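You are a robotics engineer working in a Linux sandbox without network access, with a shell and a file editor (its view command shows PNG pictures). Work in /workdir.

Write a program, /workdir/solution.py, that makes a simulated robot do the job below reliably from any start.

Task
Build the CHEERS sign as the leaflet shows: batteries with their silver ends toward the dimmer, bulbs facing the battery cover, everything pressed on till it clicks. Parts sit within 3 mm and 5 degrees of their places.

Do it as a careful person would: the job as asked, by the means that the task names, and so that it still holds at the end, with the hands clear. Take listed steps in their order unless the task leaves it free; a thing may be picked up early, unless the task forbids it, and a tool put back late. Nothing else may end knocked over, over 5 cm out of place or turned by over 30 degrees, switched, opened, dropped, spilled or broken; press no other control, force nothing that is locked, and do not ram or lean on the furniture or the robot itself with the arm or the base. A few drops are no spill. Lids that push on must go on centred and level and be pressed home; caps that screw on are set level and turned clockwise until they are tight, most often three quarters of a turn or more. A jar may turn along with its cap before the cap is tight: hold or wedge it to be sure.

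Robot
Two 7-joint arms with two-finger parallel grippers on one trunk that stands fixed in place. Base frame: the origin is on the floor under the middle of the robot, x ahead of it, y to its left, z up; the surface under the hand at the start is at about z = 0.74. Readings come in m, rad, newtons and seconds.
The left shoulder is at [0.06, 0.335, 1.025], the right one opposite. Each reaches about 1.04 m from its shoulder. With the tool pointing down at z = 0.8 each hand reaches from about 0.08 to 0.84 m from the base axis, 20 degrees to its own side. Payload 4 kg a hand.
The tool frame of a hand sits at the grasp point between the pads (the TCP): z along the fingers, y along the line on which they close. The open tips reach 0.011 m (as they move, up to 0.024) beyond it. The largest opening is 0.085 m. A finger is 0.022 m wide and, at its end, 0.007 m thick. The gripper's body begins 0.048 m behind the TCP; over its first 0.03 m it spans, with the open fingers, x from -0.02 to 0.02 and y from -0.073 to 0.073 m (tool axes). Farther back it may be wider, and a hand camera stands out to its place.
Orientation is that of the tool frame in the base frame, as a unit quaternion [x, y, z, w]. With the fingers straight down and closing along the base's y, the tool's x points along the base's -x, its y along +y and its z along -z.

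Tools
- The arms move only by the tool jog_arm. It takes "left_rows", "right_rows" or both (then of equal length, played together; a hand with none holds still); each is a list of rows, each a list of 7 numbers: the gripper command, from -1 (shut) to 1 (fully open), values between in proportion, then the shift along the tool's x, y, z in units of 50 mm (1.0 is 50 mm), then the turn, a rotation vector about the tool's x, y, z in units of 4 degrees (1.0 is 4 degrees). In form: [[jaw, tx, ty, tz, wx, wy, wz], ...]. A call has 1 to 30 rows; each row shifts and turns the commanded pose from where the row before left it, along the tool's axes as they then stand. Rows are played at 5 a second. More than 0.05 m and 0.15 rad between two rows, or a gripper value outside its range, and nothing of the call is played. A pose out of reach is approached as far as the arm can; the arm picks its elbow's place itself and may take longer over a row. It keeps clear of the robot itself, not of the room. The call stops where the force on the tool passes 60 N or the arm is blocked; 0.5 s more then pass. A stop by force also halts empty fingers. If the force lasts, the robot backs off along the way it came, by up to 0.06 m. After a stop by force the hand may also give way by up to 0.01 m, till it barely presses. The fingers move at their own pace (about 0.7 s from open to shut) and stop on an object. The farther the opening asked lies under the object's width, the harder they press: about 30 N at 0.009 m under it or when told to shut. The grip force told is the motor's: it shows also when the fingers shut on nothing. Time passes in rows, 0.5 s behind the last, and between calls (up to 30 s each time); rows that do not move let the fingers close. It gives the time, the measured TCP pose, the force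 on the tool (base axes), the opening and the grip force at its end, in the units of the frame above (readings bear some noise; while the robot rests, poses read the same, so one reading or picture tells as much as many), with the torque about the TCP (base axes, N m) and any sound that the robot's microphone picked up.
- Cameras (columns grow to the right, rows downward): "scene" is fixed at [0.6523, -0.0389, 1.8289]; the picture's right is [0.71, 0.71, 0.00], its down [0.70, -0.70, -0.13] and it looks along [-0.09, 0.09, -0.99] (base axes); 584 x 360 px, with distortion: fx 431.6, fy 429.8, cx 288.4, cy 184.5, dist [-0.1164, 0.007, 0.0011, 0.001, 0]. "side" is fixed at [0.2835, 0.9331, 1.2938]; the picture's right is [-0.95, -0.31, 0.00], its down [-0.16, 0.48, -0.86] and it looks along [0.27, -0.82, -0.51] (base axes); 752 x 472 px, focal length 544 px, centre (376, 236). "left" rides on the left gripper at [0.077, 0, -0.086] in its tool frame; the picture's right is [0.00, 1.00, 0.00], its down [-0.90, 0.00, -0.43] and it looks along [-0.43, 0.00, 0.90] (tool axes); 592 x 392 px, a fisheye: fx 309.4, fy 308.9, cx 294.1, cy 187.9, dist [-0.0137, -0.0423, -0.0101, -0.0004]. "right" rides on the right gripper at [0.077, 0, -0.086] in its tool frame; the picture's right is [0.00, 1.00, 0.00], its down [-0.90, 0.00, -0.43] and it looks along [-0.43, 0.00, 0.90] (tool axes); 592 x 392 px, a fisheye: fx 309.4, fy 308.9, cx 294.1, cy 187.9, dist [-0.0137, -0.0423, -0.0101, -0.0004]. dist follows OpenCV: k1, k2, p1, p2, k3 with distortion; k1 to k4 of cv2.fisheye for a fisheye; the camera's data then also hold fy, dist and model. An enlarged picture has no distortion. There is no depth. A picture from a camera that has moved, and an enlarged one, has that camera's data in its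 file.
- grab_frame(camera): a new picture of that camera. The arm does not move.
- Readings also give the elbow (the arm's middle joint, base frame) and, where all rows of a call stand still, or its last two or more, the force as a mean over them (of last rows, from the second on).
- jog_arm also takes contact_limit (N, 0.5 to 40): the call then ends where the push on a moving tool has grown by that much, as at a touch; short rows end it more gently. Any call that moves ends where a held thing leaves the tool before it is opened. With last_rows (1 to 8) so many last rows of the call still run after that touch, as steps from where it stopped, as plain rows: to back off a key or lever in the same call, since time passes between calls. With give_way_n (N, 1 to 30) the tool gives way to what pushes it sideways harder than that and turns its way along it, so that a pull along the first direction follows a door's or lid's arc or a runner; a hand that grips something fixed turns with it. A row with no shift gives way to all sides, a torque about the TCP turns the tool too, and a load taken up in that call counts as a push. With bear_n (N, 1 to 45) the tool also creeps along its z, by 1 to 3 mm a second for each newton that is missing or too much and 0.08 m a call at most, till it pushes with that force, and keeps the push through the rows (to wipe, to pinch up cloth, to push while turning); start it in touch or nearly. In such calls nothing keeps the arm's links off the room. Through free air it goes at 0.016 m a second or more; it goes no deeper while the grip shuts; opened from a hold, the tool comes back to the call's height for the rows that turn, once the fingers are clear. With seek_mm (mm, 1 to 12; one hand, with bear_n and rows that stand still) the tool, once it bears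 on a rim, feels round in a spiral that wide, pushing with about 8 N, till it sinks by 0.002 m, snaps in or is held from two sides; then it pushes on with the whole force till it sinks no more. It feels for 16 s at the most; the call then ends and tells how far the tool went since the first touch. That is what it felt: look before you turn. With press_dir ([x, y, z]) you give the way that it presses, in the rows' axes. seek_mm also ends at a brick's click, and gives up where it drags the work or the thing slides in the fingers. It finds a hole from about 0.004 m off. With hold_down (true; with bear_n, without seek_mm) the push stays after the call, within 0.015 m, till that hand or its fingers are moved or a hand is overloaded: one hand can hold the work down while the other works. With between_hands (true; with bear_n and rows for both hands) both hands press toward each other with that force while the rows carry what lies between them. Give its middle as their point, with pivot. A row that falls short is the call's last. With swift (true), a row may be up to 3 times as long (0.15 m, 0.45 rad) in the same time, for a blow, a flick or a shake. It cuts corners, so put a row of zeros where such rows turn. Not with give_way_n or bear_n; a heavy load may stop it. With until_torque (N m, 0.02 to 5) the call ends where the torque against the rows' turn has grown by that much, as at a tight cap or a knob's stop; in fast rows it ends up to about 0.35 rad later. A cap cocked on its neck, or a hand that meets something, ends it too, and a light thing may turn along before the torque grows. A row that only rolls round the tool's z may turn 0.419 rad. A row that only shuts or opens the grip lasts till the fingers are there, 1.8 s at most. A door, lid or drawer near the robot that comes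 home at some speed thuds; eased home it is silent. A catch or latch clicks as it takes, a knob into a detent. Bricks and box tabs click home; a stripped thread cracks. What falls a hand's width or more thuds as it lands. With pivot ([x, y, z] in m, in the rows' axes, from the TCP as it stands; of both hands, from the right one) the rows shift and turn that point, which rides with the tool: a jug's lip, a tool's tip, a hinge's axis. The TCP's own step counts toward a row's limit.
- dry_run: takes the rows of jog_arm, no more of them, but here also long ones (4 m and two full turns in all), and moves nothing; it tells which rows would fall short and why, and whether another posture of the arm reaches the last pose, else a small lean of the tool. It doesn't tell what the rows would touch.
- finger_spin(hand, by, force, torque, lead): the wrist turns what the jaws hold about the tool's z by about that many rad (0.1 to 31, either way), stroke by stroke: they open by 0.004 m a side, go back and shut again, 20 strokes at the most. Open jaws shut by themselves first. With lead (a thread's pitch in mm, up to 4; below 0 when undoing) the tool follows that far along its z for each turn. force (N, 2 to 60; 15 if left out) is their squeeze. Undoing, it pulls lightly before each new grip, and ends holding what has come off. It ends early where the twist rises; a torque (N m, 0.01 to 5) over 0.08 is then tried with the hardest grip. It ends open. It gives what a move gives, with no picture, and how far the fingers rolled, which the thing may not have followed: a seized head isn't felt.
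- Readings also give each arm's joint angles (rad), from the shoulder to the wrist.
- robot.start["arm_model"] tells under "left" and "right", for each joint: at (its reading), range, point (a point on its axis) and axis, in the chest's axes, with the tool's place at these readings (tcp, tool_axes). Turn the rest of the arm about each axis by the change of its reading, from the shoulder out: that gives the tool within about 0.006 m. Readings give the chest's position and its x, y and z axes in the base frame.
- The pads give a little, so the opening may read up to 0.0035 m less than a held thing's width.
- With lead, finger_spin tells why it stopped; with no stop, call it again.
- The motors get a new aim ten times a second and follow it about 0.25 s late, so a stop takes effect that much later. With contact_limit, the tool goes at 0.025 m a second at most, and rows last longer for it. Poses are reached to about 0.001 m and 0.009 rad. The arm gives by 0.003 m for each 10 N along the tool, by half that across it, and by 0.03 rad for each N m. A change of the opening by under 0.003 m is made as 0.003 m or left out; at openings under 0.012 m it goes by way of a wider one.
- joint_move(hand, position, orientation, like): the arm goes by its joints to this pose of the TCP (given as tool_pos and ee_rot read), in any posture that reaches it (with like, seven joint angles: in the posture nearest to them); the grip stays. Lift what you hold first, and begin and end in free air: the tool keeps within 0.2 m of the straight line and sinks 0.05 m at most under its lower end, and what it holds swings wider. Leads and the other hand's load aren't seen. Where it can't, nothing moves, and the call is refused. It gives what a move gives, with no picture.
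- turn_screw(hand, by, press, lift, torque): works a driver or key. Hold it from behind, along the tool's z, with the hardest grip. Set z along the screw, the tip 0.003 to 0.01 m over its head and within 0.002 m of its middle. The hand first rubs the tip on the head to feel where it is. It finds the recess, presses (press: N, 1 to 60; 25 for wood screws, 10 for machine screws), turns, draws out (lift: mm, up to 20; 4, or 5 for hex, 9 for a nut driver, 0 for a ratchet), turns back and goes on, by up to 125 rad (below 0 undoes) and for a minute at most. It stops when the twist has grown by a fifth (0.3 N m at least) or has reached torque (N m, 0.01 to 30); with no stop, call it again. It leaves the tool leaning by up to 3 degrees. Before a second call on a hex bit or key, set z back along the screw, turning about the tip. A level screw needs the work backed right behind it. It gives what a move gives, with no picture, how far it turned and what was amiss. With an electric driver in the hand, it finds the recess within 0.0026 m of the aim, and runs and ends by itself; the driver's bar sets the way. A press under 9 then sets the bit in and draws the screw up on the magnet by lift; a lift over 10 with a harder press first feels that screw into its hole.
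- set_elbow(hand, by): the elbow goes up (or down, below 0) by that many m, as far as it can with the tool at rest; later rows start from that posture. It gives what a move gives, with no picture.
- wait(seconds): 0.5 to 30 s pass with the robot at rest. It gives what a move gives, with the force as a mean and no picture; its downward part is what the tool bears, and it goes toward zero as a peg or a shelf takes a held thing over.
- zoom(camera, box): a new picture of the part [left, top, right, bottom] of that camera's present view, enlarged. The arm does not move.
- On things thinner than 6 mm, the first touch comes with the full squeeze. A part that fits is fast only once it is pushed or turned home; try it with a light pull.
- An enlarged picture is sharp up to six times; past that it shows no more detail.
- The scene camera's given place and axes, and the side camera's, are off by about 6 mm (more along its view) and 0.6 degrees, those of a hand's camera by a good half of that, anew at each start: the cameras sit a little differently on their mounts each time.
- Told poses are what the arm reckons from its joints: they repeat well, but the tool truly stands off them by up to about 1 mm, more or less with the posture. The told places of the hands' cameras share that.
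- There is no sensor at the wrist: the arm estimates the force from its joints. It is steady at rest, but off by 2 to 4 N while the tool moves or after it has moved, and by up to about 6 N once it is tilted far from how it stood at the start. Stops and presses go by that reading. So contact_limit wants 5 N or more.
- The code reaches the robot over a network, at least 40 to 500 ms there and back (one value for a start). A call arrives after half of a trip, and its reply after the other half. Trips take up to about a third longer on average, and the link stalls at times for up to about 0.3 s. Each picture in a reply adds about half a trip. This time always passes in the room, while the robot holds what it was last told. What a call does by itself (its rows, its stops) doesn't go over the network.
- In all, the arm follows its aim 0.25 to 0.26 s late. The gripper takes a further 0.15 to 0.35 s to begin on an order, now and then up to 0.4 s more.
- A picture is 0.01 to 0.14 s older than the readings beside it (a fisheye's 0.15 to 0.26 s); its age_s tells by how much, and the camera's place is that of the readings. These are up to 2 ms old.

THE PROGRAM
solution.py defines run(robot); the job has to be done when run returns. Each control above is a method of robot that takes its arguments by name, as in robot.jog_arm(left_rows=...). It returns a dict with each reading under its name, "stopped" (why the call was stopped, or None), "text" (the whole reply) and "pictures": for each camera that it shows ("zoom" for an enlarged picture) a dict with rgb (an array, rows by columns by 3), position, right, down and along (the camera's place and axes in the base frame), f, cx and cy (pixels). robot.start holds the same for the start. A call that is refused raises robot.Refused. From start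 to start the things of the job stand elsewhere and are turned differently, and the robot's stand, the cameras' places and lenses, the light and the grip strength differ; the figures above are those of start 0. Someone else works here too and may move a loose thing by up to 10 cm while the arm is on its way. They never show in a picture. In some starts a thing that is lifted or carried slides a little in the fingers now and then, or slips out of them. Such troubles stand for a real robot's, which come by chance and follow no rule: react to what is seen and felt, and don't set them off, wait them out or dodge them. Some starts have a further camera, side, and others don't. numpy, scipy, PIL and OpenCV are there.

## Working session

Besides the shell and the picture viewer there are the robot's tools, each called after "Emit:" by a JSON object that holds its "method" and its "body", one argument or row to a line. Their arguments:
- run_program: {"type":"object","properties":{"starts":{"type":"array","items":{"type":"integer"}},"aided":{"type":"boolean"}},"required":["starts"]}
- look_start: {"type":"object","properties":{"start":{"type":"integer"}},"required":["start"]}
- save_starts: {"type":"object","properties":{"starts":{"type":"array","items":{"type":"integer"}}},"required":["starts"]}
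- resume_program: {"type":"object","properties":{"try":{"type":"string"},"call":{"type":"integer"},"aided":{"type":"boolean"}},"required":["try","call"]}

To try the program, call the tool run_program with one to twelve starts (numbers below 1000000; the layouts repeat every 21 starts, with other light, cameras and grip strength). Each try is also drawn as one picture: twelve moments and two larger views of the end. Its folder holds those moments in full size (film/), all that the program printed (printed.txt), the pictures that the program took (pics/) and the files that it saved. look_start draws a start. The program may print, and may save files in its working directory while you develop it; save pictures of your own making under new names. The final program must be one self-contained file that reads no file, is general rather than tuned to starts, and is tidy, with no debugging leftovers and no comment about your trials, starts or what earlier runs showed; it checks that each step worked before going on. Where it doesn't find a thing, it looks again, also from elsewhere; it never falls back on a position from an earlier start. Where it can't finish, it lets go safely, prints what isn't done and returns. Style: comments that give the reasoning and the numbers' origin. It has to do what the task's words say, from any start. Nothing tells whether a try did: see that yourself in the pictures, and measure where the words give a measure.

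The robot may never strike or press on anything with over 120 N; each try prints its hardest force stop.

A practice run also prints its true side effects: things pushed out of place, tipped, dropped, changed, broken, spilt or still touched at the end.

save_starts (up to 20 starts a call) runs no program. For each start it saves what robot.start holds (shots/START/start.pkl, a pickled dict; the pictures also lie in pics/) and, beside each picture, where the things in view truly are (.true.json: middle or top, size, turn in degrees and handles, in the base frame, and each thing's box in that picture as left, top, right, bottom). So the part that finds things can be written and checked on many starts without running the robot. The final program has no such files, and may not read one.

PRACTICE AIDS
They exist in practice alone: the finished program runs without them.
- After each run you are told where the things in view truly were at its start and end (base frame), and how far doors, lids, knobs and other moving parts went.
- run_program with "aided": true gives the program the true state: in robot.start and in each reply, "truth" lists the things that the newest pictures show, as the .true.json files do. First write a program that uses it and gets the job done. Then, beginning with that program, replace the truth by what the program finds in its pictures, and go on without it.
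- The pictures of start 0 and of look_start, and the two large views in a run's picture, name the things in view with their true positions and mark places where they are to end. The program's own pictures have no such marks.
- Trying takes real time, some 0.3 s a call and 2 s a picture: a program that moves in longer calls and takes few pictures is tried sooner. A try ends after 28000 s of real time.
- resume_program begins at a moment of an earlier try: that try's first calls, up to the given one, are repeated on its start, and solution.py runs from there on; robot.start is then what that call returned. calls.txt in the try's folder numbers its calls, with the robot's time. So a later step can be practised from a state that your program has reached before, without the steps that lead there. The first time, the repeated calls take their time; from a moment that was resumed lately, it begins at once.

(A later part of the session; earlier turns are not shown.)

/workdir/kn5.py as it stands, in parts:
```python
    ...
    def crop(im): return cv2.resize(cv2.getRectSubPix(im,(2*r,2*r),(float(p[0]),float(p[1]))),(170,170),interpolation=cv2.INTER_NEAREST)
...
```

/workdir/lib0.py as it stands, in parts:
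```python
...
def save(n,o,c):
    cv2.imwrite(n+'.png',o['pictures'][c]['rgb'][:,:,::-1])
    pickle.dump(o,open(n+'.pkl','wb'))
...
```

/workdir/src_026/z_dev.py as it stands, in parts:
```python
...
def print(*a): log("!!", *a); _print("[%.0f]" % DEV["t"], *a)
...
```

View /workdir/v/a.png

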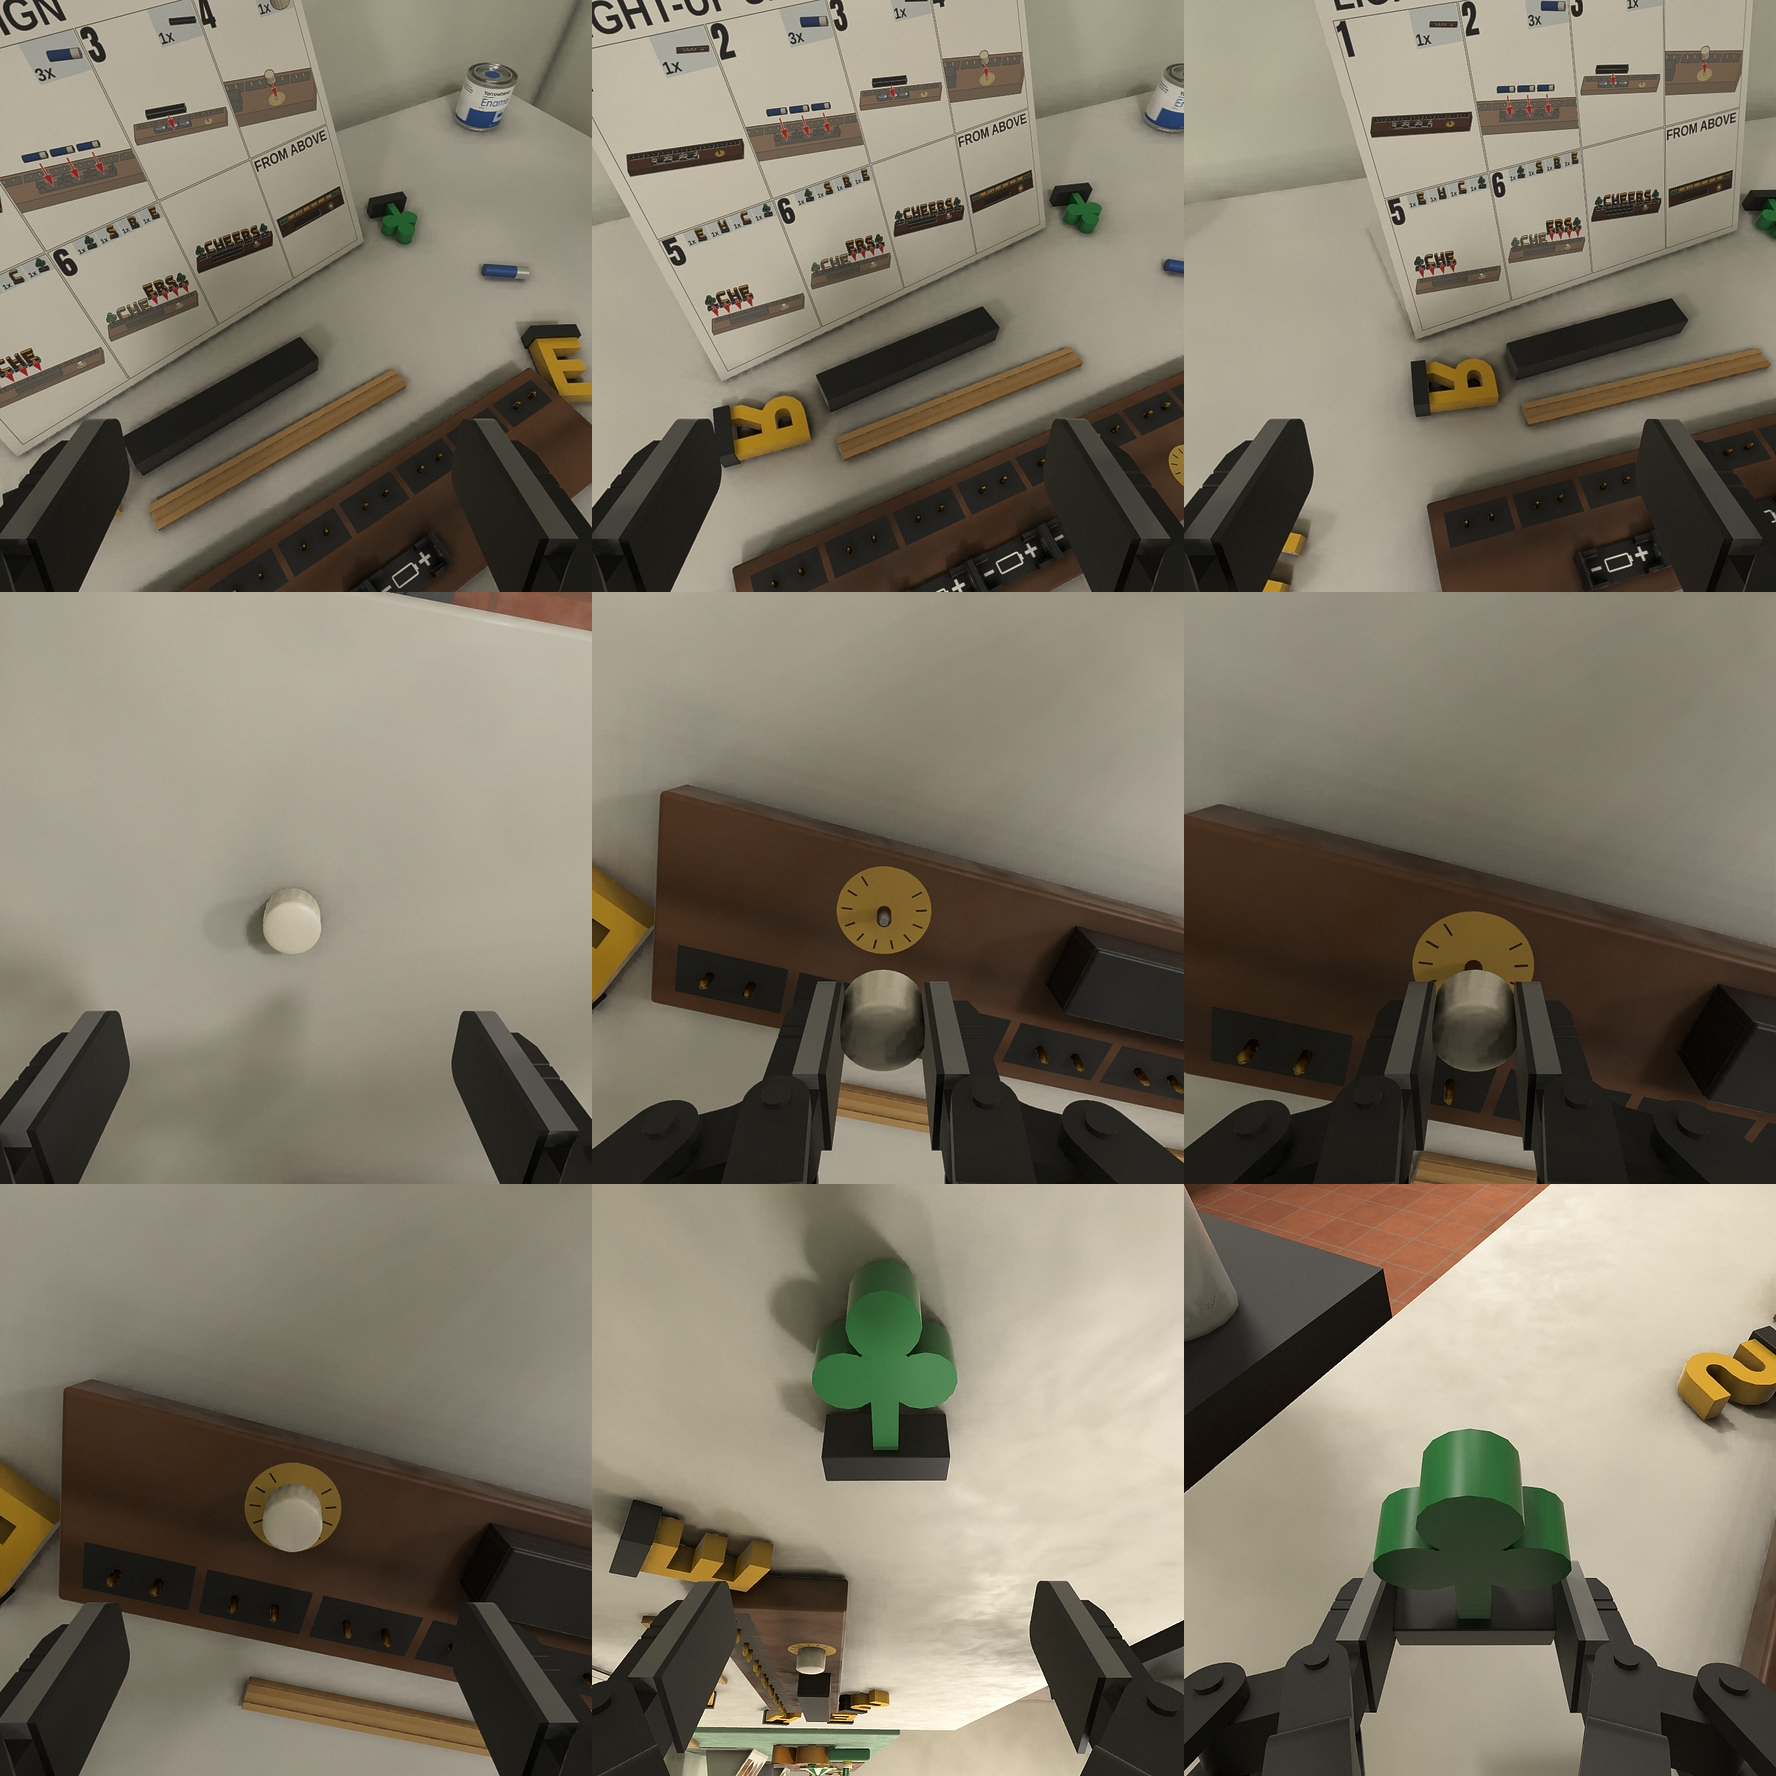

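View /workdir/runs/030_start1020/film.png

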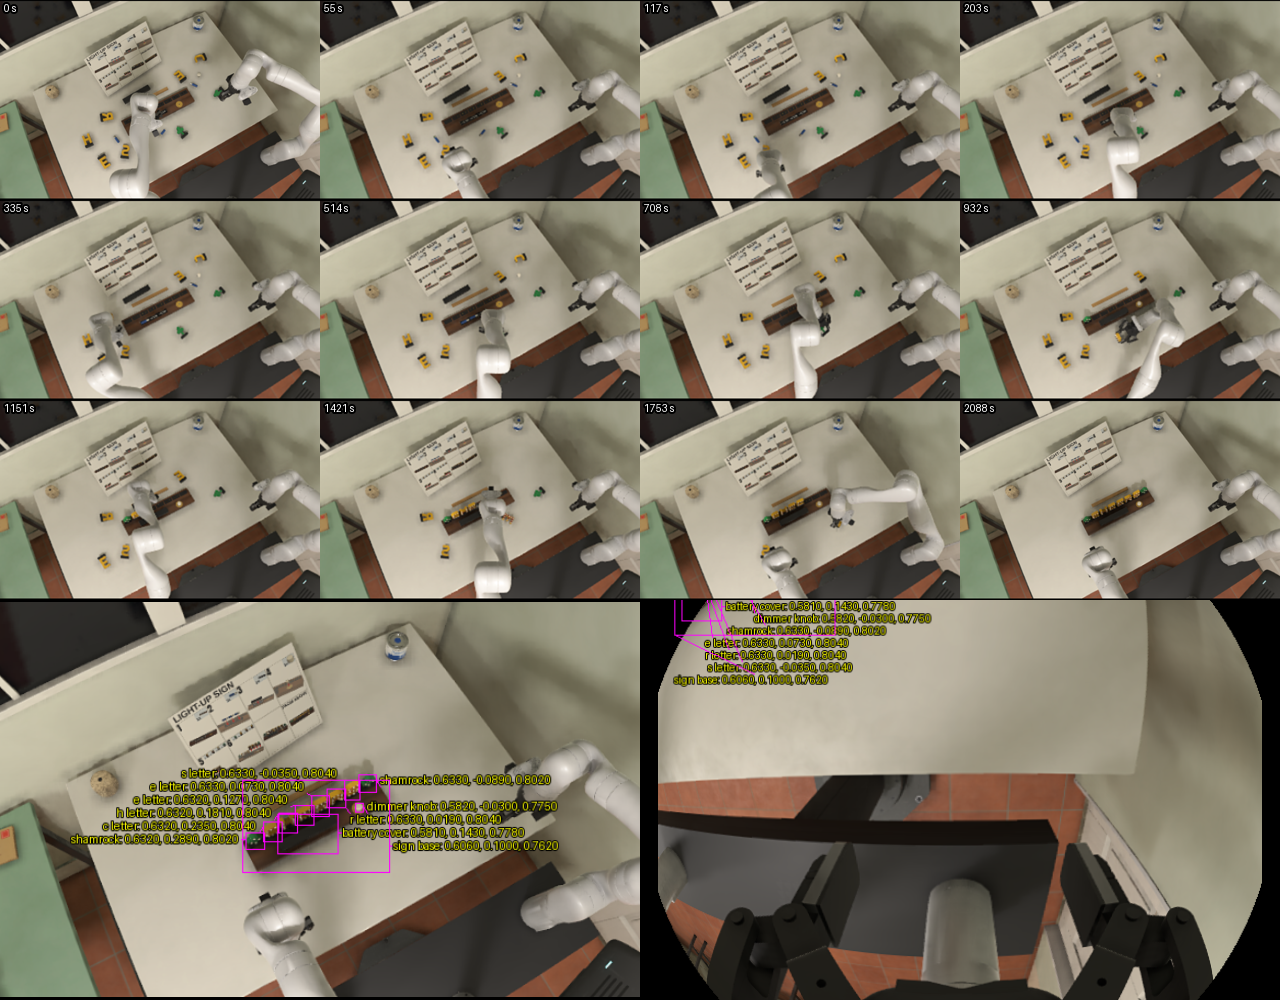

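Emit:
{"method": "run_program", "body": {
  "starts": [3003,3004,3005,3006,3007,3008,3011,3012,3013,3015,3016,3020]
}}

```text
start 3003: the program ran to its end; ended at 1657 s after 814 calls; force stops 0; side effects: none; picture: runs/031_start3003/film.png
truly, at the start (base frame, m): battery middle [0.633, 0.06, 0.747], turned -111.0 degrees; battery middle [0.577, 0.435, 0.747], turned 123.0 degrees; battery middle [0.438, 0.148, 0.747], turned -66.0 degrees; battery cover middle [0.729, 0.032, 0.751], turned 100.0 degrees; dimmer knob middle [0.463, 0.076, 0.749], turned 169.0 degrees; shamrock middle [0.475, -0.129, 0.751], turned -91.0 degrees; c letter middle [0.428, -0.022, 0.751], turned 163.0 degrees; h letter middle [0.661, 0.314, 0.751], turned -93.0 degrees; e letter middle [0.721, 0.401, 0.751], turned 33.0 degrees; e letter middle [0.58, -0.292, 0.751], turned -113.0 degrees; r letter middle [0.596, 0.516, 0.751], turned 72.0 degrees; s letter middle [0.423, 0.298, 0.751], turned -56.0 degrees; shamrock middle [0.345, -0.157, 0.751], turned 93.0 degrees; sign base middle [0.555, 0.15, 0.762], turned -90.0 degrees; cell rest middle [0.665, 0.15, 0.743], turned -90.0 degrees; leaflet middle [0.921, 0.209, 0.873], turned -93.0 degrees
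truly, at the end (base frame, m): battery middle [0.532, 0.135, 0.777], turned -90.0 degrees; battery middle [0.531, 0.193, 0.777], turned -90.0 degrees; battery middle [0.531, 0.251, 0.777], turned -89.0 degrees; battery cover middle [0.531, 0.193, 0.778], turned 90.0 degrees; dimmer knob middle [0.531, 0.02, 0.775], turned 152.0 degrees; shamrock middle [0.582, 0.339, 0.802], turned -90.0 degrees; c letter middle [0.582, 0.285, 0.804], turned -90.0 degrees; h letter middle [0.582, 0.231, 0.804], turned -90.0 degrees; e letter middle [0.582, 0.123, 0.804], turned -90.0 degrees; e letter middle [0.582, 0.177, 0.804], turned -90.0 degrees; r letter middle [0.582, 0.069, 0.804], turned -90.0 degrees; s letter middle [0.582, 0.015, 0.804], turned -90.0 degrees; shamrock middle [0.582, -0.039, 0.802], turned -90.0 degrees; sign base middle [0.555, 0.15, 0.762], turned -90.0 degrees
Setback: the fingers did not close on the battery as they should
Setback: the battery is not where it was
Setback: the battery lies otherwise than was thought
Setback: the battery lies otherwise than was thought
Setback: the E has slipped out of the fingers
Setback: the E has slid too far in the fingers

start 3004: the program ran to its end; ended at 1464 s after 701 calls; force stops 0; side effects: none; picture: runs/031_start3004/film.png
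truly, at the start (base frame, m): battery middle [0.74, 0.235, 0.747], turned 94.0 degrees; battery middle [0.775, -0.142, 0.747], turned -82.0 degrees; battery middle [0.786, 0.355, 0.747], turned 135.0 degrees; battery cover middle [0.778, 0.092, 0.751], turned -76.0 degrees; dimmer knob middle [0.443, 0.051, 0.749], turned 35.0 degrees; shamrock middle [0.762, -0.047, 0.751], turned 102.0 degrees; c letter middle [0.671, -0.148, 0.751], turned -178.0 degrees; h letter middle [0.492, 0.553, 0.751], turned -47.0 degrees; e letter middle [0.732, 0.463, 0.751], turned 12.0 degrees; e letter middle [0.477, -0.262, 0.751], turned 4.0 degrees; r letter middle [0.672, 0.353, 0.751], turned 154.0 degrees; s letter middle [0.525, 0.42, 0.751], turned -164.0 degrees; shamrock middle [0.426, -0.379, 0.751], turned 109.0 degrees; sign base middle [0.555, 0.1, 0.762], turned -90.0 degrees; cell rest middle [0.665, 0.1, 0.743], turned -90.0 degrees
truly, at the end (base frame, m): battery middle [0.531, 0.201, 0.777], turned -90.0 degrees; battery middle [0.532, 0.085, 0.777], turned -90.0 degrees; battery middle [0.531, 0.143, 0.777], turned -89.0 degrees; battery cover middle [0.531, 0.143, 0.778], turned -90.0 degrees; dimmer knob middle [0.531, -0.03, 0.775], turned 13.0 degrees; shamrock middle [0.583, -0.089, 0.802], turned -90.0 degrees; c letter middle [0.582, 0.235, 0.804], turned -90.0 degrees; h letter middle [0.582, 0.181, 0.804], turned -90.0 degrees; e letter middle [0.582, 0.127, 0.804], turned -90.0 degrees; e letter middle [0.582, 0.073, 0.804], turned -90.0 degrees; r letter middle [0.582, 0.019, 0.804], turned -90.0 degrees; s letter middle [0.582, -0.035, 0.804], turned -90.0 degrees; shamrock middle [0.582, 0.289, 0.802], turned -90.0 degrees; sign base middle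 [0.555, 0.1, 0.762], turned -90.0 degrees
Setback: the battery has slid too far in the fingers

start 3005: the program ran to its end; ended at 1585 s after 750 calls; force stops 0; side effects: none; picture: runs/031_start3005/film.png
truly, at the start (base frame, m): battery middle [0.711, 0.333, 0.747], turned 42.0 degrees; battery middle [0.708, 0.415, 0.747], turned 161.0 degrees; battery middle [0.394, 0.076, 0.747], turned -98.0 degrees; battery cover middle [0.73, 0.15, 0.751], turned -90.0 degrees; dimmer knob middle [0.801, 0.139, 0.749], turned -45.0 degrees; shamrock middle [0.572, -0.276, 0.751], turned -95.0 degrees; c letter middle [0.642, -0.132, 0.751], turned 129.0 degrees; h letter middle [0.481, 0.491, 0.751], turned 21.0 degrees; e letter middle [0.438, 0.371, 0.751], turned 164.0 degrees; e letter middle [0.423, 0.15, 0.751], turned -93.0 degrees; r letter middle [0.627, 0.489, 0.751], turned 37.0 degrees; s letter middle [0.451, 0.25, 0.751], turned -161.0 degrees; shamrock middle [0.485, -0.158, 0.751], turned -123.0 degrees; sign base middle [0.555, 0.15, 0.762], turned -90.0 degrees; cell rest middle [0.665, 0.15, 0.743], turned -90.0 degrees
truly, at the end (base frame, m): battery middle [0.531, 0.251, 0.777], turned -90.0 degrees; battery middle [0.532, 0.135, 0.777], turned -90.0 degrees; battery middle [0.532, 0.193, 0.777], turned -90.0 degrees; battery cover middle [0.531, 0.193, 0.778], turned -90.0 degrees; dimmer knob middle [0.532, 0.02, 0.775], turned -56.0 degrees; shamrock middle [0.583, -0.039, 0.802], turned -90.0 degrees; c letter middle [0.582, 0.285, 0.804], turned -90.0 degrees; h letter middle [0.582, 0.231, 0.804], turned -90.0 degrees; e letter middle [0.582, 0.177, 0.804], turned -90.0 degrees; e letter middle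 [0.583, 0.123, 0.804], turned -90.0 degrees; r letter middle [0.583, 0.069, 0.804], turned -90.0 degrees; s letter middle [0.583, 0.015, 0.804], turned -90.0 degrees; shamrock middle [0.582, 0.339, 0.802], turned -90.0 degrees; sign base middle [0.555, 0.15, 0.762], turned -90.0 degrees
Setback: the fingers did not close on the battery as they should
Setback: the battery is not where it was

start 3006: the program ran to its end; ended at 1824 s after 883 calls; force stops 0; side effects: none; picture: runs/031_start3006/film.png
truly, at the start (base frame, m): battery middle [0.754, 0.099, 0.747], turned 150.0 degrees; battery middle [0.774, -0.092, 0.747], turned -31.0 degrees; battery middle [0.45, 0.087, 0.747], turned 97.0 degrees; battery cover middle [0.757, 0.263, 0.751], turned 92.0 degrees; dimmer knob middle [0.62, -0.172, 0.749], turned -170.0 degrees; shamrock middle [0.42, -0.026, 0.751], turned -28.0 degrees; c letter middle [0.705, -0.173, 0.751], turned 132.0 degrees; h letter middle [0.456, 0.429, 0.751], turned -85.0 degrees; e letter middle [0.447, 0.156, 0.751], turned 157.0 degrees; e letter middle [0.758, -0.015, 0.751], turned 78.0 degrees; r letter middle [0.671, 0.306, 0.751], turned 84.0 degrees; s letter middle [0.581, 0.364, 0.751], turned 9.0 degrees; shamrock middle [0.451, -0.189, 0.751], turned 99.0 degrees; sign base middle [0.555, 0.1, 0.762], turned -90.0 degrees; cell rest middle [0.665, 0.1, 0.743], turned -90.0 degrees
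truly, at the end (base frame, m): battery middle [0.532, 0.143, 0.777], turned -90.0 degrees; battery middle [0.531, 0.085, 0.777], turned -90.0 degrees; battery middle [0.532, 0.201, 0.777], turned -90.0 degrees; battery cover middle [0.531, 0.143, 0.778], turned 90.0 degrees; dimmer knob middle [0.531, -0.03, 0.775], turned -169.0 degrees; shamrock middle [0.582, 0.289, 0.802], turned -90.0 degrees; c letter middle [0.582, 0.235, 0.804], turned -90.0 degrees; h letter middle [0.582, 0.181, 0.804], turned -90.0 degrees; e letter middle [0.582, 0.127, 0.804], turned -90.0 degrees; e letter middle [0.582, 0.073, 0.804], turned -90.0 degrees; r letter middle [0.582, 0.019, 0.804], turned -90.0 degrees; s letter middle [0.582, -0.035, 0.804], turned -90.0 degrees; shamrock middle [0.582, -0.089, 0.802], turned -90.0 degrees; sign base middle [0.555, 0.1, 0.762], turned -90.0 degrees
Setback: the shamrock has slid too far in the fingers
Setback: the shamrock has slid too far in the fingers
Setback: the base did not look as expected, and has been located anew
Setback: the spot is taken, or the part has slid too far in the fingers
Setback: the E has slipped out of the fingers
Setback: the R has slipped out of the fingers
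Setback: the R has slid too far in the fingers
Setback: the shamrock has slipped out of the fingers

start 3007: the program ran to its end; ended at 2121 s after 948 calls; force stops 0; side effects: none; picture: runs/031_start3007/film.png
truly, at the start (base frame, m): battery middle [0.639, 0.419, 0.747], turned 103.0 degrees; battery middle [0.679, 0.196, 0.747], turned 145.0 degrees; battery middle [0.507, 0.104, 0.747], turned 145.0 degrees; battery cover middle [0.805, 0.216, 0.751], turned -108.0 degrees; dimmer knob middle [0.443, 0.0, 0.749], turned -170.0 degrees; shamrock middle [0.667, -0.27, 0.751], turned 34.0 degrees; c letter middle [0.524, -0.115, 0.751], turned -163.0 degrees; h letter middle [0.805, 0.466, 0.751], turned -59.0 degrees; e letter middle [0.669, 0.526, 0.751], turned 2.0 degrees; e letter middle [0.748, -0.162, 0.751], turned 55.0 degrees; r letter middle [0.518, 0.442, 0.751], turned 176.0 degrees; s letter middle [0.764, 0.372, 0.751], turned -78.0 degrees; shamrock middle [0.723, -0.069, 0.751], turned 1.0 degrees; sign base middle [0.605, 0.15, 0.762], turned -90.0 degrees; cell rest middle [0.725, 0.159, 0.743], turned -93.0 degrees
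truly, at the end (base frame, m): battery middle [0.582, 0.193, 0.777], turned -90.0 degrees; battery middle [0.582, 0.135, 0.777], turned -90.0 degrees; battery middle [0.582, 0.251, 0.777], turned -90.0 degrees; battery cover middle [0.581, 0.193, 0.778], turned -90.0 degrees; dimmer knob middle [0.581, 0.02, 0.775], turned -37.0 degrees; shamrock middle [0.632, -0.039, 0.802], turned -90.0 degrees; c letter middle [0.632, 0.285, 0.804], turned -90.0 degrees; h letter middle [0.632, 0.231, 0.804], turned -90.0 degrees; e letter middle [0.632, 0.177, 0.804], turned -90.0 degrees; e letter middle [0.632, 0.123, 0.804], turned -90.0 degrees; r letter middle [0.632, 0.069, 0.804], turned -90.0 degrees; s letter middle [0.632, 0.015, 0.804], turned -91.0 degrees; shamrock middle [0.632, 0.339, 0.802], turned -90.0 degrees; sign base middle [0.605, 0.15, 0.762], turned -90.0 degrees
Setback: the cover has slipped out of the fingers
Setback: the knob has slipped out of the fingers
Setback: the C met something above the table
Setback: the H has slipped out of the fingers
Setback: the E has slid too far in the fingers
Setback: the S has slipped out of the fingers
Setback: the shamrock has slipped out of the fingers
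Setback: the shamrock met something above the table

start 3008: the program ran to its end; ended at 1503 s after 780 calls; force stops 0; side effects: none; picture: runs/031_start3008/film.png
truly, at the start (base frame, m): battery middle [0.756, 0.255, 0.747], turned -1.0 degrees; battery middle [0.75, 0.18, 0.754], turned 4.0 degrees; battery middle [0.752, 0.342, 0.747], turned -23.0 degrees; battery cover middle [0.824, 0.102, 0.751], turned -89.0 degrees; dimmer knob middle [0.813, 0.332, 0.749], turned -68.0 degrees; shamrock middle [0.704, -0.217, 0.751], turned 0.0 degrees; c letter middle [0.708, -0.31, 0.751], turned 100.0 degrees; h letter middle [0.83, 0.404, 0.751], turned 91.0 degrees; e letter middle [0.496, 0.166, 0.751], turned 1.0 degrees; e letter middle [0.49, 0.053, 0.751], turned 71.0 degrees; r letter middle [0.624, 0.399, 0.751], turned -105.0 degrees; s letter middle [0.759, 0.512, 0.751], turned 42.0 degrees; shamrock middle [0.462, -0.263, 0.751], turned 26.0 degrees; sign base middle [0.655, 0.1, 0.762], turned -90.0 degrees; cell rest middle [0.74, 0.07, 0.743], turned -93.0 degrees
truly, at the end (base frame, m): battery middle [0.632, 0.143, 0.777], turned -90.0 degrees; battery middle [0.632, 0.201, 0.777], turned -90.0 degrees; battery middle [0.632, 0.085, 0.777], turned -90.0 degrees; battery cover middle [0.631, 0.143, 0.778], turned 90.0 degrees; dimmer knob middle [0.631, -0.03, 0.775], turned -122.0 degrees; shamrock middle [0.682, 0.289, 0.802], turned -90.0 degrees; c letter middle [0.682, 0.235, 0.804], turned -90.0 degrees; h letter middle [0.682, 0.181, 0.804], turned -90.0 degrees; e letter middle [0.682, 0.127, 0.804], turned -90.0 degrees; e letter middle [0.682, 0.073, 0.804], turned -90.0 degrees; r letter middle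 [0.682, 0.019, 0.804], turned -90.0 degrees; s letter middle [0.682, -0.035, 0.804], turned -90.0 degrees; shamrock middle [0.682, -0.089, 0.802], turned -90.0 degrees
Setback: the C met something above the table
Setback: the fingers did not close on the E as they should
Setback: the E is not where it was
Setback: the R has slipped out of the fingers

start 3011: the program ran to its end; ended at 1795 s after 916 calls; force stops 0; side effects: none; picture: runs/031_start3011/film.png
truly, at the start (base frame, m): battery middle [0.426, 0.235, 0.747], turned -179.0 degrees; battery middle [0.684, 0.288, 0.754], turned -153.0 degrees; battery middle [0.448, 0.094, 0.747], turned 73.0 degrees; battery cover middle [0.762, 0.291, 0.751], turned -103.0 degrees; dimmer knob middle [0.402, 0.272, 0.749], turned -165.0 degrees; shamrock middle [0.753, 0.034, 0.751], turned 114.0 degrees; c letter middle [0.565, -0.062, 0.751], turned -151.0 degrees; h letter middle [0.504, 0.572, 0.751], turned 86.0 degrees; e letter middle [0.664, 0.584, 0.751], turned -69.0 degrees; e letter middle [0.67, -0.231, 0.751], turned 62.0 degrees; r letter middle [0.68, 0.436, 0.751], turned -104.0 degrees; s letter middle [0.726, 0.685, 0.751], turned 96.0 degrees; shamrock middle [0.715, -0.081, 0.751], turned -41.0 degrees; sign base middle [0.555, 0.25, 0.762], turned -90.0 degrees; cell rest middle [0.678, 0.181, 0.743], turned -91.0 degrees
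truly, at the end (base frame, m): battery middle [0.531, 0.235, 0.777], turned -90.0 degrees; battery middle [0.531, 0.351, 0.777], turned -90.0 degrees; battery middle [0.531, 0.293, 0.777], turned -90.0 degrees; battery cover middle [0.531, 0.293, 0.778], turned -90.0 degrees; dimmer knob middle [0.531, 0.12, 0.775], turned -157.0 degrees; shamrock middle [0.582, 0.061, 0.802], turned -90.0 degrees; c letter middle [0.582, 0.385, 0.804], turned -90.0 degrees; h letter middle [0.582, 0.331, 0.804], turned -90.0 degrees; e letter middle [0.582, 0.277, 0.804], turned -90.0 degrees; e letter middle [0.582, 0.223, 0.804], turned -89.0 degrees; r letter middle [0.582, 0.169, 0.804], turned -90.0 degrees; s letter middle [0.582, 0.115, 0.804], turned -90.0 degrees; shamrock middle [0.582, 0.439, 0.802], turned -90.0 degrees; sign base middle [0.555, 0.25, 0.762], turned -90.0 degrees
Setback: the H has slipped out of the fingers
Setback: the E has slipped out of the fingers
Setback: the R has slipped out of the fingers
Setback: the base did not look as expected, and has been located anew
Setback: the R has slipped out of the fingers
Setback: the S met something above the table
Setback: the shamrock has slipped out of the fingers

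start 3012: the program ran to its end; ended at 1554 s after 737 calls; force stops 0; side effects: none; picture: runs/031_start3012/film.png
truly, at the start (base frame, m): battery middle [0.822, 0.226, 0.747], turned -98.0 degrees; battery middle [0.397, 0.083, 0.747], turned -164.0 degrees; battery middle [0.781, 0.383, 0.747], turned -85.0 degrees; battery cover middle [0.73, 0.286, 0.751], turned -86.0 degrees; dimmer knob middle [0.645, 0.055, 0.749], turned -45.0 degrees; shamrock middle [0.646, -0.147, 0.751], turned 109.0 degrees; c letter middle [0.369, 0.015, 0.751], turned -92.0 degrees; h letter middle [0.77, 0.529, 0.751], turned -73.0 degrees; e letter middle [0.478, 0.598, 0.751], turned 45.0 degrees; e letter middle [0.525, -0.088, 0.751], turned 4.0 degrees; r letter middle [0.41, 0.405, 0.751], turned 78.0 degrees; s letter middle [0.564, 0.716, 0.751], turned -15.0 degrees; shamrock middle [0.672, -0.019, 0.751], turned -26.0 degrees; sign base middle [0.555, 0.25, 0.762], turned -90.0 degrees; cell rest middle [0.665, 0.25, 0.743], turned -90.0 degrees
truly, at the end (base frame, m): battery middle [0.532, 0.235, 0.777], turned -90.0 degrees; battery middle [0.532, 0.293, 0.777], turned -90.0 degrees; battery middle [0.531, 0.351, 0.777], turned -90.0 degrees; battery cover middle [0.531, 0.293, 0.778], turned -90.0 degrees; dimmer knob middle [0.531, 0.12, 0.775], turned -43.0 degrees; shamrock middle [0.582, 0.061, 0.802], turned -90.0 degrees; c letter middle [0.582, 0.385, 0.804], turned -90.0 degrees; h letter middle [0.582, 0.331, 0.804], turned -90.0 degrees; e letter middle [0.582, 0.277, 0.804], turned -90.0 degrees; e letter middle [0.582, 0.223, 0.804], turned -90.0 degrees; r letter middle [0.582, 0.169, 0.804], turned -90.0 degrees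; s letter middle [0.582, 0.115, 0.804], turned -90.0 degrees; shamrock middle [0.582, 0.439, 0.802], turned -90.0 degrees; sign base middle [0.555, 0.25, 0.762], turned -90.0 degrees; cell rest middle [0.665, 0.25, 0.743], turned -90.0 degrees

start 3013: the program ran to its end; ended at 1867 s after 844 calls; force stops 0; side effects: none; picture: runs/031_start3013/film.png
truly, at the start (base frame, m): battery middle [0.456, 0.063, 0.747], turned -1.0 degrees; battery middle [0.777, 0.304, 0.747], turned 66.0 degrees; battery middle [0.722, -0.222, 0.747], turned 151.0 degrees; battery cover middle [0.8, 0.056, 0.751], turned 77.0 degrees; dimmer knob middle [0.735, -0.075, 0.749], turned 61.0 degrees; shamrock middle [0.55, -0.325, 0.751], turned 177.0 degrees; c letter middle [0.4, -0.288, 0.751], turned -44.0 degrees; h letter middle [0.464, 0.166, 0.751], turned -111.0 degrees; e letter middle [0.601, 0.625, 0.751], turned 125.0 degrees; e letter middle [0.466, -0.186, 0.751], turned -79.0 degrees; r letter middle [0.415, 0.258, 0.751], turned 6.0 degrees; s letter middle [0.73, 0.449, 0.751], turned 125.0 degrees; shamrock middle [0.483, -0.061, 0.751], turned -69.0 degrees; sign base middle [0.605, 0.15, 0.762], turned -90.0 degrees; cell rest middle [0.715, 0.15, 0.743], turned -90.0 degrees
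truly, at the end (base frame, m): battery middle [0.581, 0.193, 0.777], turned -90.0 degrees; battery middle [0.581, 0.251, 0.777], turned -90.0 degrees; battery middle [0.581, 0.135, 0.777], turned -90.0 degrees; battery cover middle [0.581, 0.193, 0.778], turned 90.0 degrees; dimmer knob middle [0.581, 0.02, 0.775], turned 59.0 degrees; shamrock middle [0.632, -0.039, 0.802], turned -90.0 degrees; c letter middle [0.632, 0.285, 0.804], turned -90.0 degrees; h letter middle [0.632, 0.231, 0.804], turned -90.0 degrees; e letter middle [0.632, 0.123, 0.804], turned -90.0 degrees; e letter middle [0.632, 0.177, 0.804], turned -90.0 degrees; r letter middle [0.632, 0.069, 0.804], turned -90.0 degrees; s letter middle [0.632, 0.015, 0.804], turned -90.0 degrees; shamrock middle [0.632, 0.339, 0.802], turned -90.0 degrees; sign base middle [0.605, 0.15, 0.762], turned -90.0 degrees
Setback: the fingers did not close on the C as they should
Setback: the C is not where it was
Setback: the H has slipped out of the fingers
Setback: the E has slipped out of the fingers
Setback: the R has slipped out of the fingers

start 3015: the program ran to its end; ended at 1729 s after 719 calls; force stops 0; side effects: none; picture: runs/031_start3015/film.png
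truly, at the start (base frame, m): battery middle [0.573, 0.397, 0.747], turned 9.0 degrees; battery middle [0.656, -0.179, 0.747], turned 33.0 degrees; battery middle [0.477, 0.143, 0.747], turned 113.0 degrees; battery cover middle [0.768, 0.166, 0.751], turned -86.0 degrees; dimmer knob middle [0.698, -0.243, 0.749], turned -80.0 degrees; shamrock middle [0.534, -0.286, 0.751], turned -174.0 degrees; c letter middle [0.798, -0.315, 0.751], turned 168.0 degrees; h letter middle [0.643, 0.552, 0.751], turned 87.0 degrees; e letter middle [0.486, 0.513, 0.751], turned -84.0 degrees; e letter middle [0.745, -0.131, 0.751], turned 101.0 degrees; r letter middle [0.723, 0.391, 0.751], turned -16.0 degrees; s letter middle [0.479, 0.382, 0.751], turned 56.0 degrees; shamrock middle [0.429, 0.043, 0.751], turned 102.0 degrees; sign base middle [0.605, 0.1, 0.762], turned -90.0 degrees; cell rest middle [0.715, 0.1, 0.743], turned -90.0 degrees
truly, at the end (base frame, m): battery middle [0.581, 0.143, 0.777], turned -90.0 degrees; battery middle [0.582, 0.085, 0.777], turned -90.0 degrees; battery middle [0.581, 0.201, 0.777], turned -90.0 degrees; battery cover middle [0.581, 0.143, 0.778], turned -90.0 degrees; dimmer knob middle [0.581, -0.03, 0.775], turned -77.0 degrees; shamrock middle [0.633, -0.089, 0.802], turned -90.0 degrees; c letter middle [0.632, 0.235, 0.804], turned -90.0 degrees; h letter middle [0.632, 0.181, 0.804], turned -90.0 degrees; e letter middle [0.632, 0.127, 0.804], turned -90.0 degrees; e letter middle [0.632, 0.073, 0.804], turned -90.0 degrees; r letter middle [0.632, 0.019, 0.804], turned -90.0 degrees; s letter middle [0.632, -0.035, 0.804], turned -90.0 degrees; shamrock middle [0.632, 0.289, 0.802], turned -90.0 degrees; sign base middle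 [0.605, 0.1, 0.762], turned -90.0 degrees

start 3016: the program ran to its end; ended at 1594 s after 765 calls; force stops 0; side effects: none; picture: runs/031_start3016/film.png
truly, at the start (base frame, m): battery middle [0.692, -0.013, 0.747], turned -76.0 degrees; battery middle [0.745, -0.021, 0.747], turned -119.0 degrees; battery middle [0.789, 0.15, 0.747], turned -134.0 degrees; battery cover middle [0.709, 0.135, 0.751], turned -88.0 degrees; dimmer knob middle [0.665, -0.11, 0.749], turned 80.0 degrees; shamrock middle [0.526, -0.216, 0.751], turned 80.0 degrees; c letter middle [0.378, -0.196, 0.751], turned -17.0 degrees; h letter middle [0.533, 0.547, 0.751], turned -64.0 degrees; e letter middle [0.671, 0.437, 0.751], turned 148.0 degrees; e letter middle [0.43, 0.074, 0.751], turned -153.0 degrees; r letter middle [0.436, 0.31, 0.751], turned 104.0 degrees; s letter middle [0.642, 0.625, 0.751], turned -31.0 degrees; shamrock middle [0.513, -0.106, 0.751], turned -61.0 degrees; sign base middle [0.555, 0.2, 0.762], turned -90.0 degrees; cell rest middle [0.665, 0.2, 0.743], turned -90.0 degrees
truly, at the end (base frame, m): battery middle [0.532, 0.301, 0.777], turned -90.0 degrees; battery middle [0.532, 0.185, 0.777], turned -90.0 degrees; battery middle [0.531, 0.243, 0.777], turned -90.0 degrees; battery cover middle [0.531, 0.243, 0.778], turned -90.0 degrees; dimmer knob middle [0.531, 0.07, 0.775], turned 90.0 degrees; shamrock middle [0.582, 0.011, 0.802], turned -90.0 degrees; c letter middle [0.582, 0.335, 0.804], turned -90.0 degrees; h letter middle [0.582, 0.281, 0.804], turned -90.0 degrees; e letter middle [0.582, 0.173, 0.804], turned -90.0 degrees; e letter middle [0.582, 0.227, 0.804], turned -90.0 degrees; r letter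 middle [0.582, 0.119, 0.804], turned -89.0 degrees; s letter middle [0.582, 0.065, 0.804], turned -90.0 degrees; shamrock middle [0.582, 0.389, 0.802], turned -90.0 degrees; sign base middle [0.555, 0.2, 0.762], turned -90.0 degrees; cell rest middle [0.665, 0.2, 0.743], turned -90.0 degrees
Setback: the battery has slid too far in the fingers

start 3020: the program ran to its end; ended at 1556 s after 771 calls; force stops 0; side effects: none; picture: runs/031_start3020/film.png
truly, at the start (base frame, m): battery middle [0.638, 0.577, 0.747], turned -158.0 degrees; battery middle [0.672, -0.037, 0.747], turned 108.0 degrees; battery middle [0.45, 0.325, 0.747], turned -117.0 degrees; battery cover middle [0.728, 0.233, 0.751], turned -78.0 degrees; dimmer knob middle [0.673, 0.071, 0.749], turned 7.0 degrees; shamrock middle [0.751, -0.03, 0.751], turned 19.0 degrees; c letter middle [0.597, -0.069, 0.751], turned 47.0 degrees; h letter middle [0.752, 0.47, 0.751], turned -21.0 degrees; e letter middle [0.469, 0.728, 0.751], turned 75.0 degrees; e letter middle [0.393, -0.011, 0.751], turned -163.0 degrees; r letter middle [0.716, 0.415, 0.751], turned -120.0 degrees; s letter middle [0.381, 0.442, 0.751], turned 91.0 degrees; shamrock middle [0.662, -0.205, 0.751], turned 145.0 degrees; sign base middle [0.555, 0.25, 0.762], turned -90.0 degrees; cell rest middle [0.665, 0.25, 0.743], turned -90.0 degrees
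truly, at the end (base frame, m): battery middle [0.531, 0.293, 0.777], turned -90.0 degrees; battery middle [0.531, 0.235, 0.777], turned -90.0 degrees; battery middle [0.531, 0.351, 0.777], turned -90.0 degrees; battery cover middle [0.531, 0.293, 0.778], turned -90.0 degrees; dimmer knob middle [0.531, 0.12, 0.775], turned -30.0 degrees; shamrock middle [0.582, 0.439, 0.802], turned -90.0 degrees; c letter middle [0.582, 0.385, 0.804], turned -90.0 degrees; h letter middle [0.582, 0.331, 0.804], turned -90.0 degrees; e letter middle [0.582, 0.223, 0.804], turned -90.0 degrees; e letter middle [0.582, 0.277, 0.804], turned -90.0 degrees; r letter middle [0.582, 0.169, 0.804], turned -89.0 degrees; s letter middle [0.582, 0.115, 0.804], turned -90.0 degrees; shamrock middle [0.582, 0.061, 0.802], turned -90.0 degrees; sign base middle [0.555, 0.25, 0.762], turned -90.0 degrees; cell rest middle [0.665, 0.25, 0.743], turned -90.0 degrees
Setback: the fingers did not close on the battery as they should
Setback: the battery is not where it was
Setback: the base did not look as expected, and has been located anew
Setback: the C has slid too far in the fingers
Setback: the C is not where it was
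```

```bash
cd /workdir && cmp solution.py runs/031_start3020/solution.py && cmp solution.py runs/030_start1019/solution.py && echo identical; cat runs/03[01]_*/printed.txt | sed -E 's/the (battery|cover|knob|shamrock|[CHERS]) /the PART /' | sort | uniq -c | sort -rn; echo tries with slips: $(grep -l "slipped out" runs/03[01]_*/printed.txt | wc -l); ls runs/031_start3007/film | tail -4; python - <<'E'
from PIL import Image
import glob
ds=sorted(glob.glob('runs/03[01]_*'))
W=Image.new('RGB',(5*384,5*240))
for i,d in enumerate(ds):
    W.paste(Image.open(d+'/film.png').crop((960,400,1280,600)).resize((384,240)),(i%5*384,i//5*240))
W.save('v/a.png'); print(len(ds))
E
```

```text
identical
     30 Setback: the PART has slipped out of the fingers
     14 Setback: the PART is not where it was
     11 Setback: the fingers did not close on the PART as they should
      9 Setback: the PART has slid too far in the fingers
      4 Setback: the base did not look as expected, and has been located anew
      4 Setback: the PART met something above the table
      2 Setback: the PART lies otherwise than was thought
      1 Setback: the spot is taken, or the part has slid too far in the fingers
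tries with slips: 9
08_1193s.png
09_1469s.png
10_1809s.png
11_2121s.png
24
```

View /workdir/v/a.png

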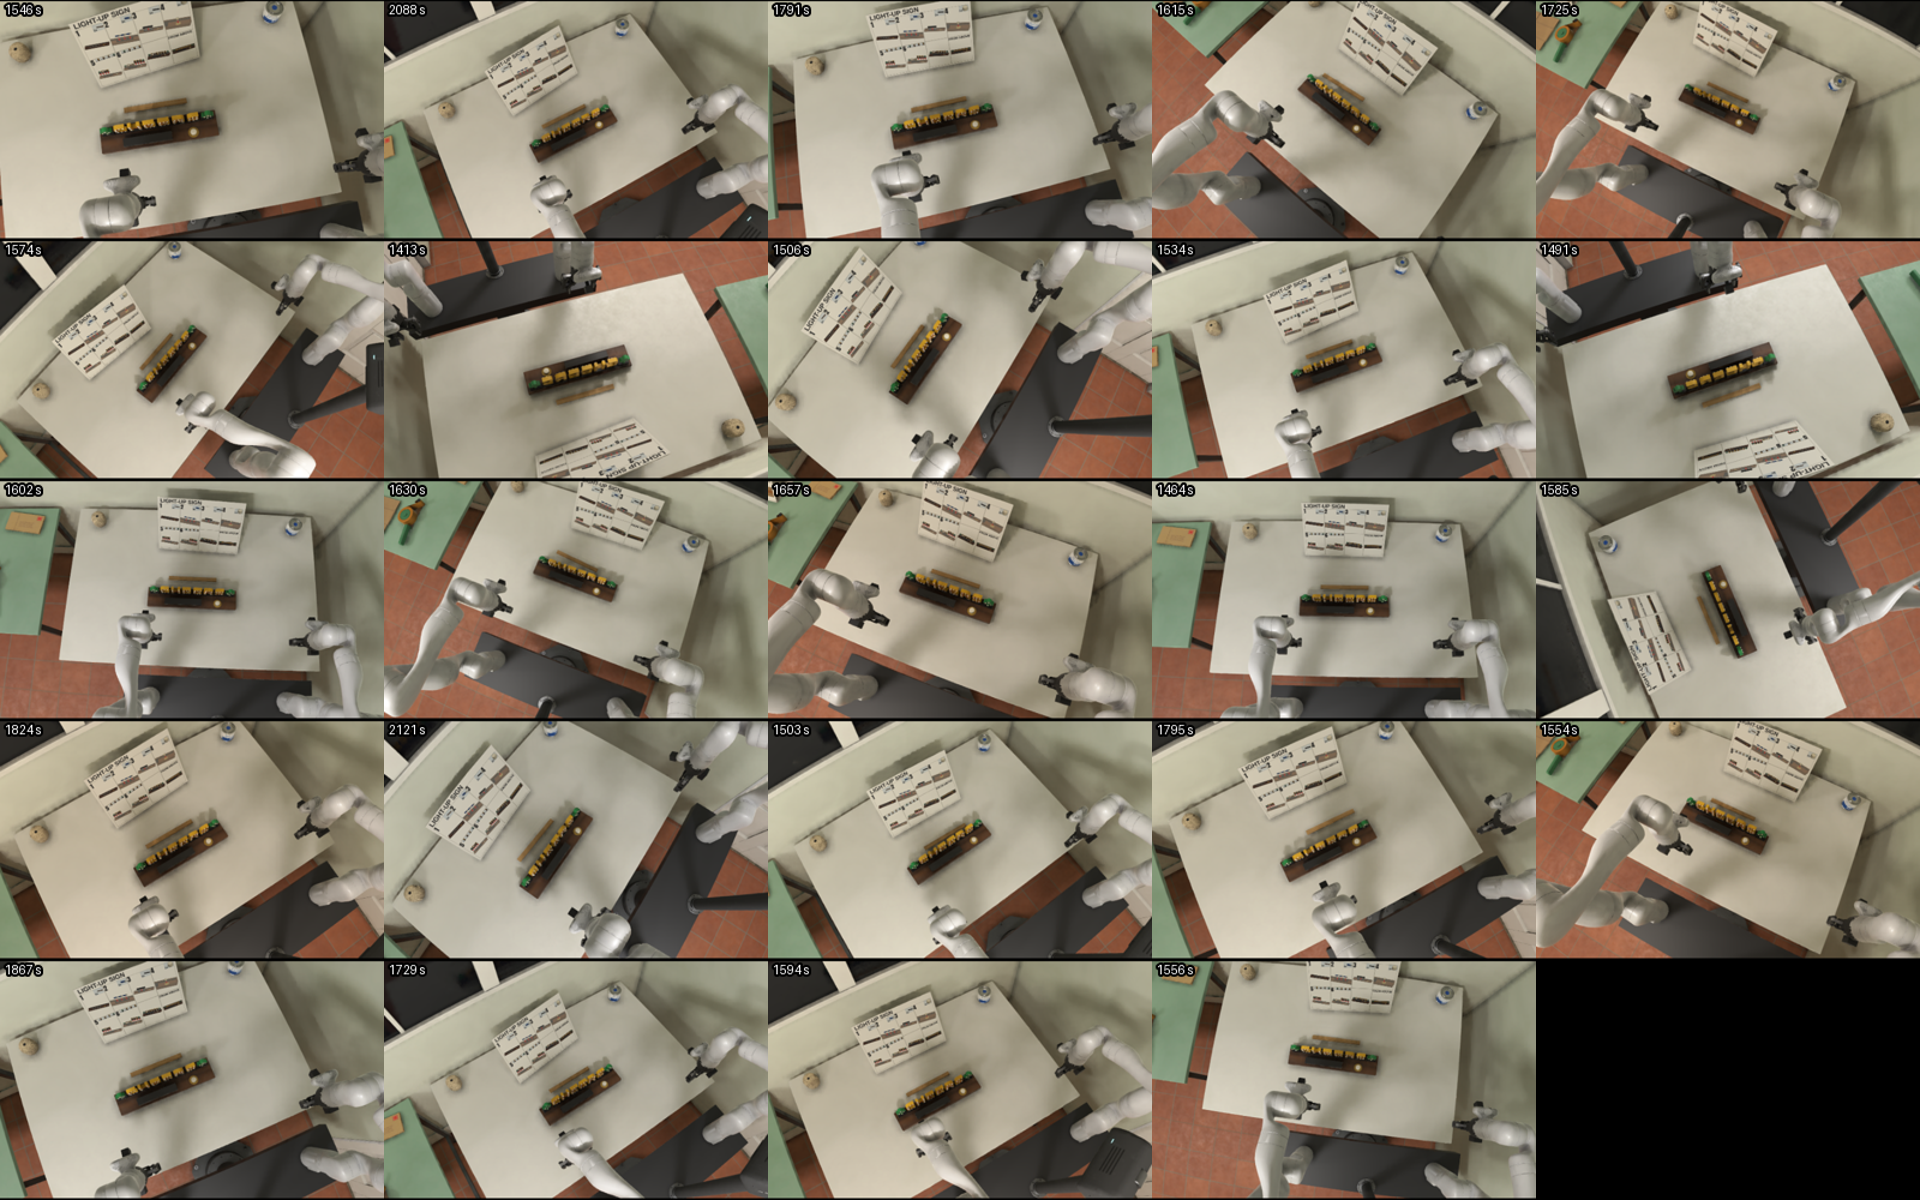

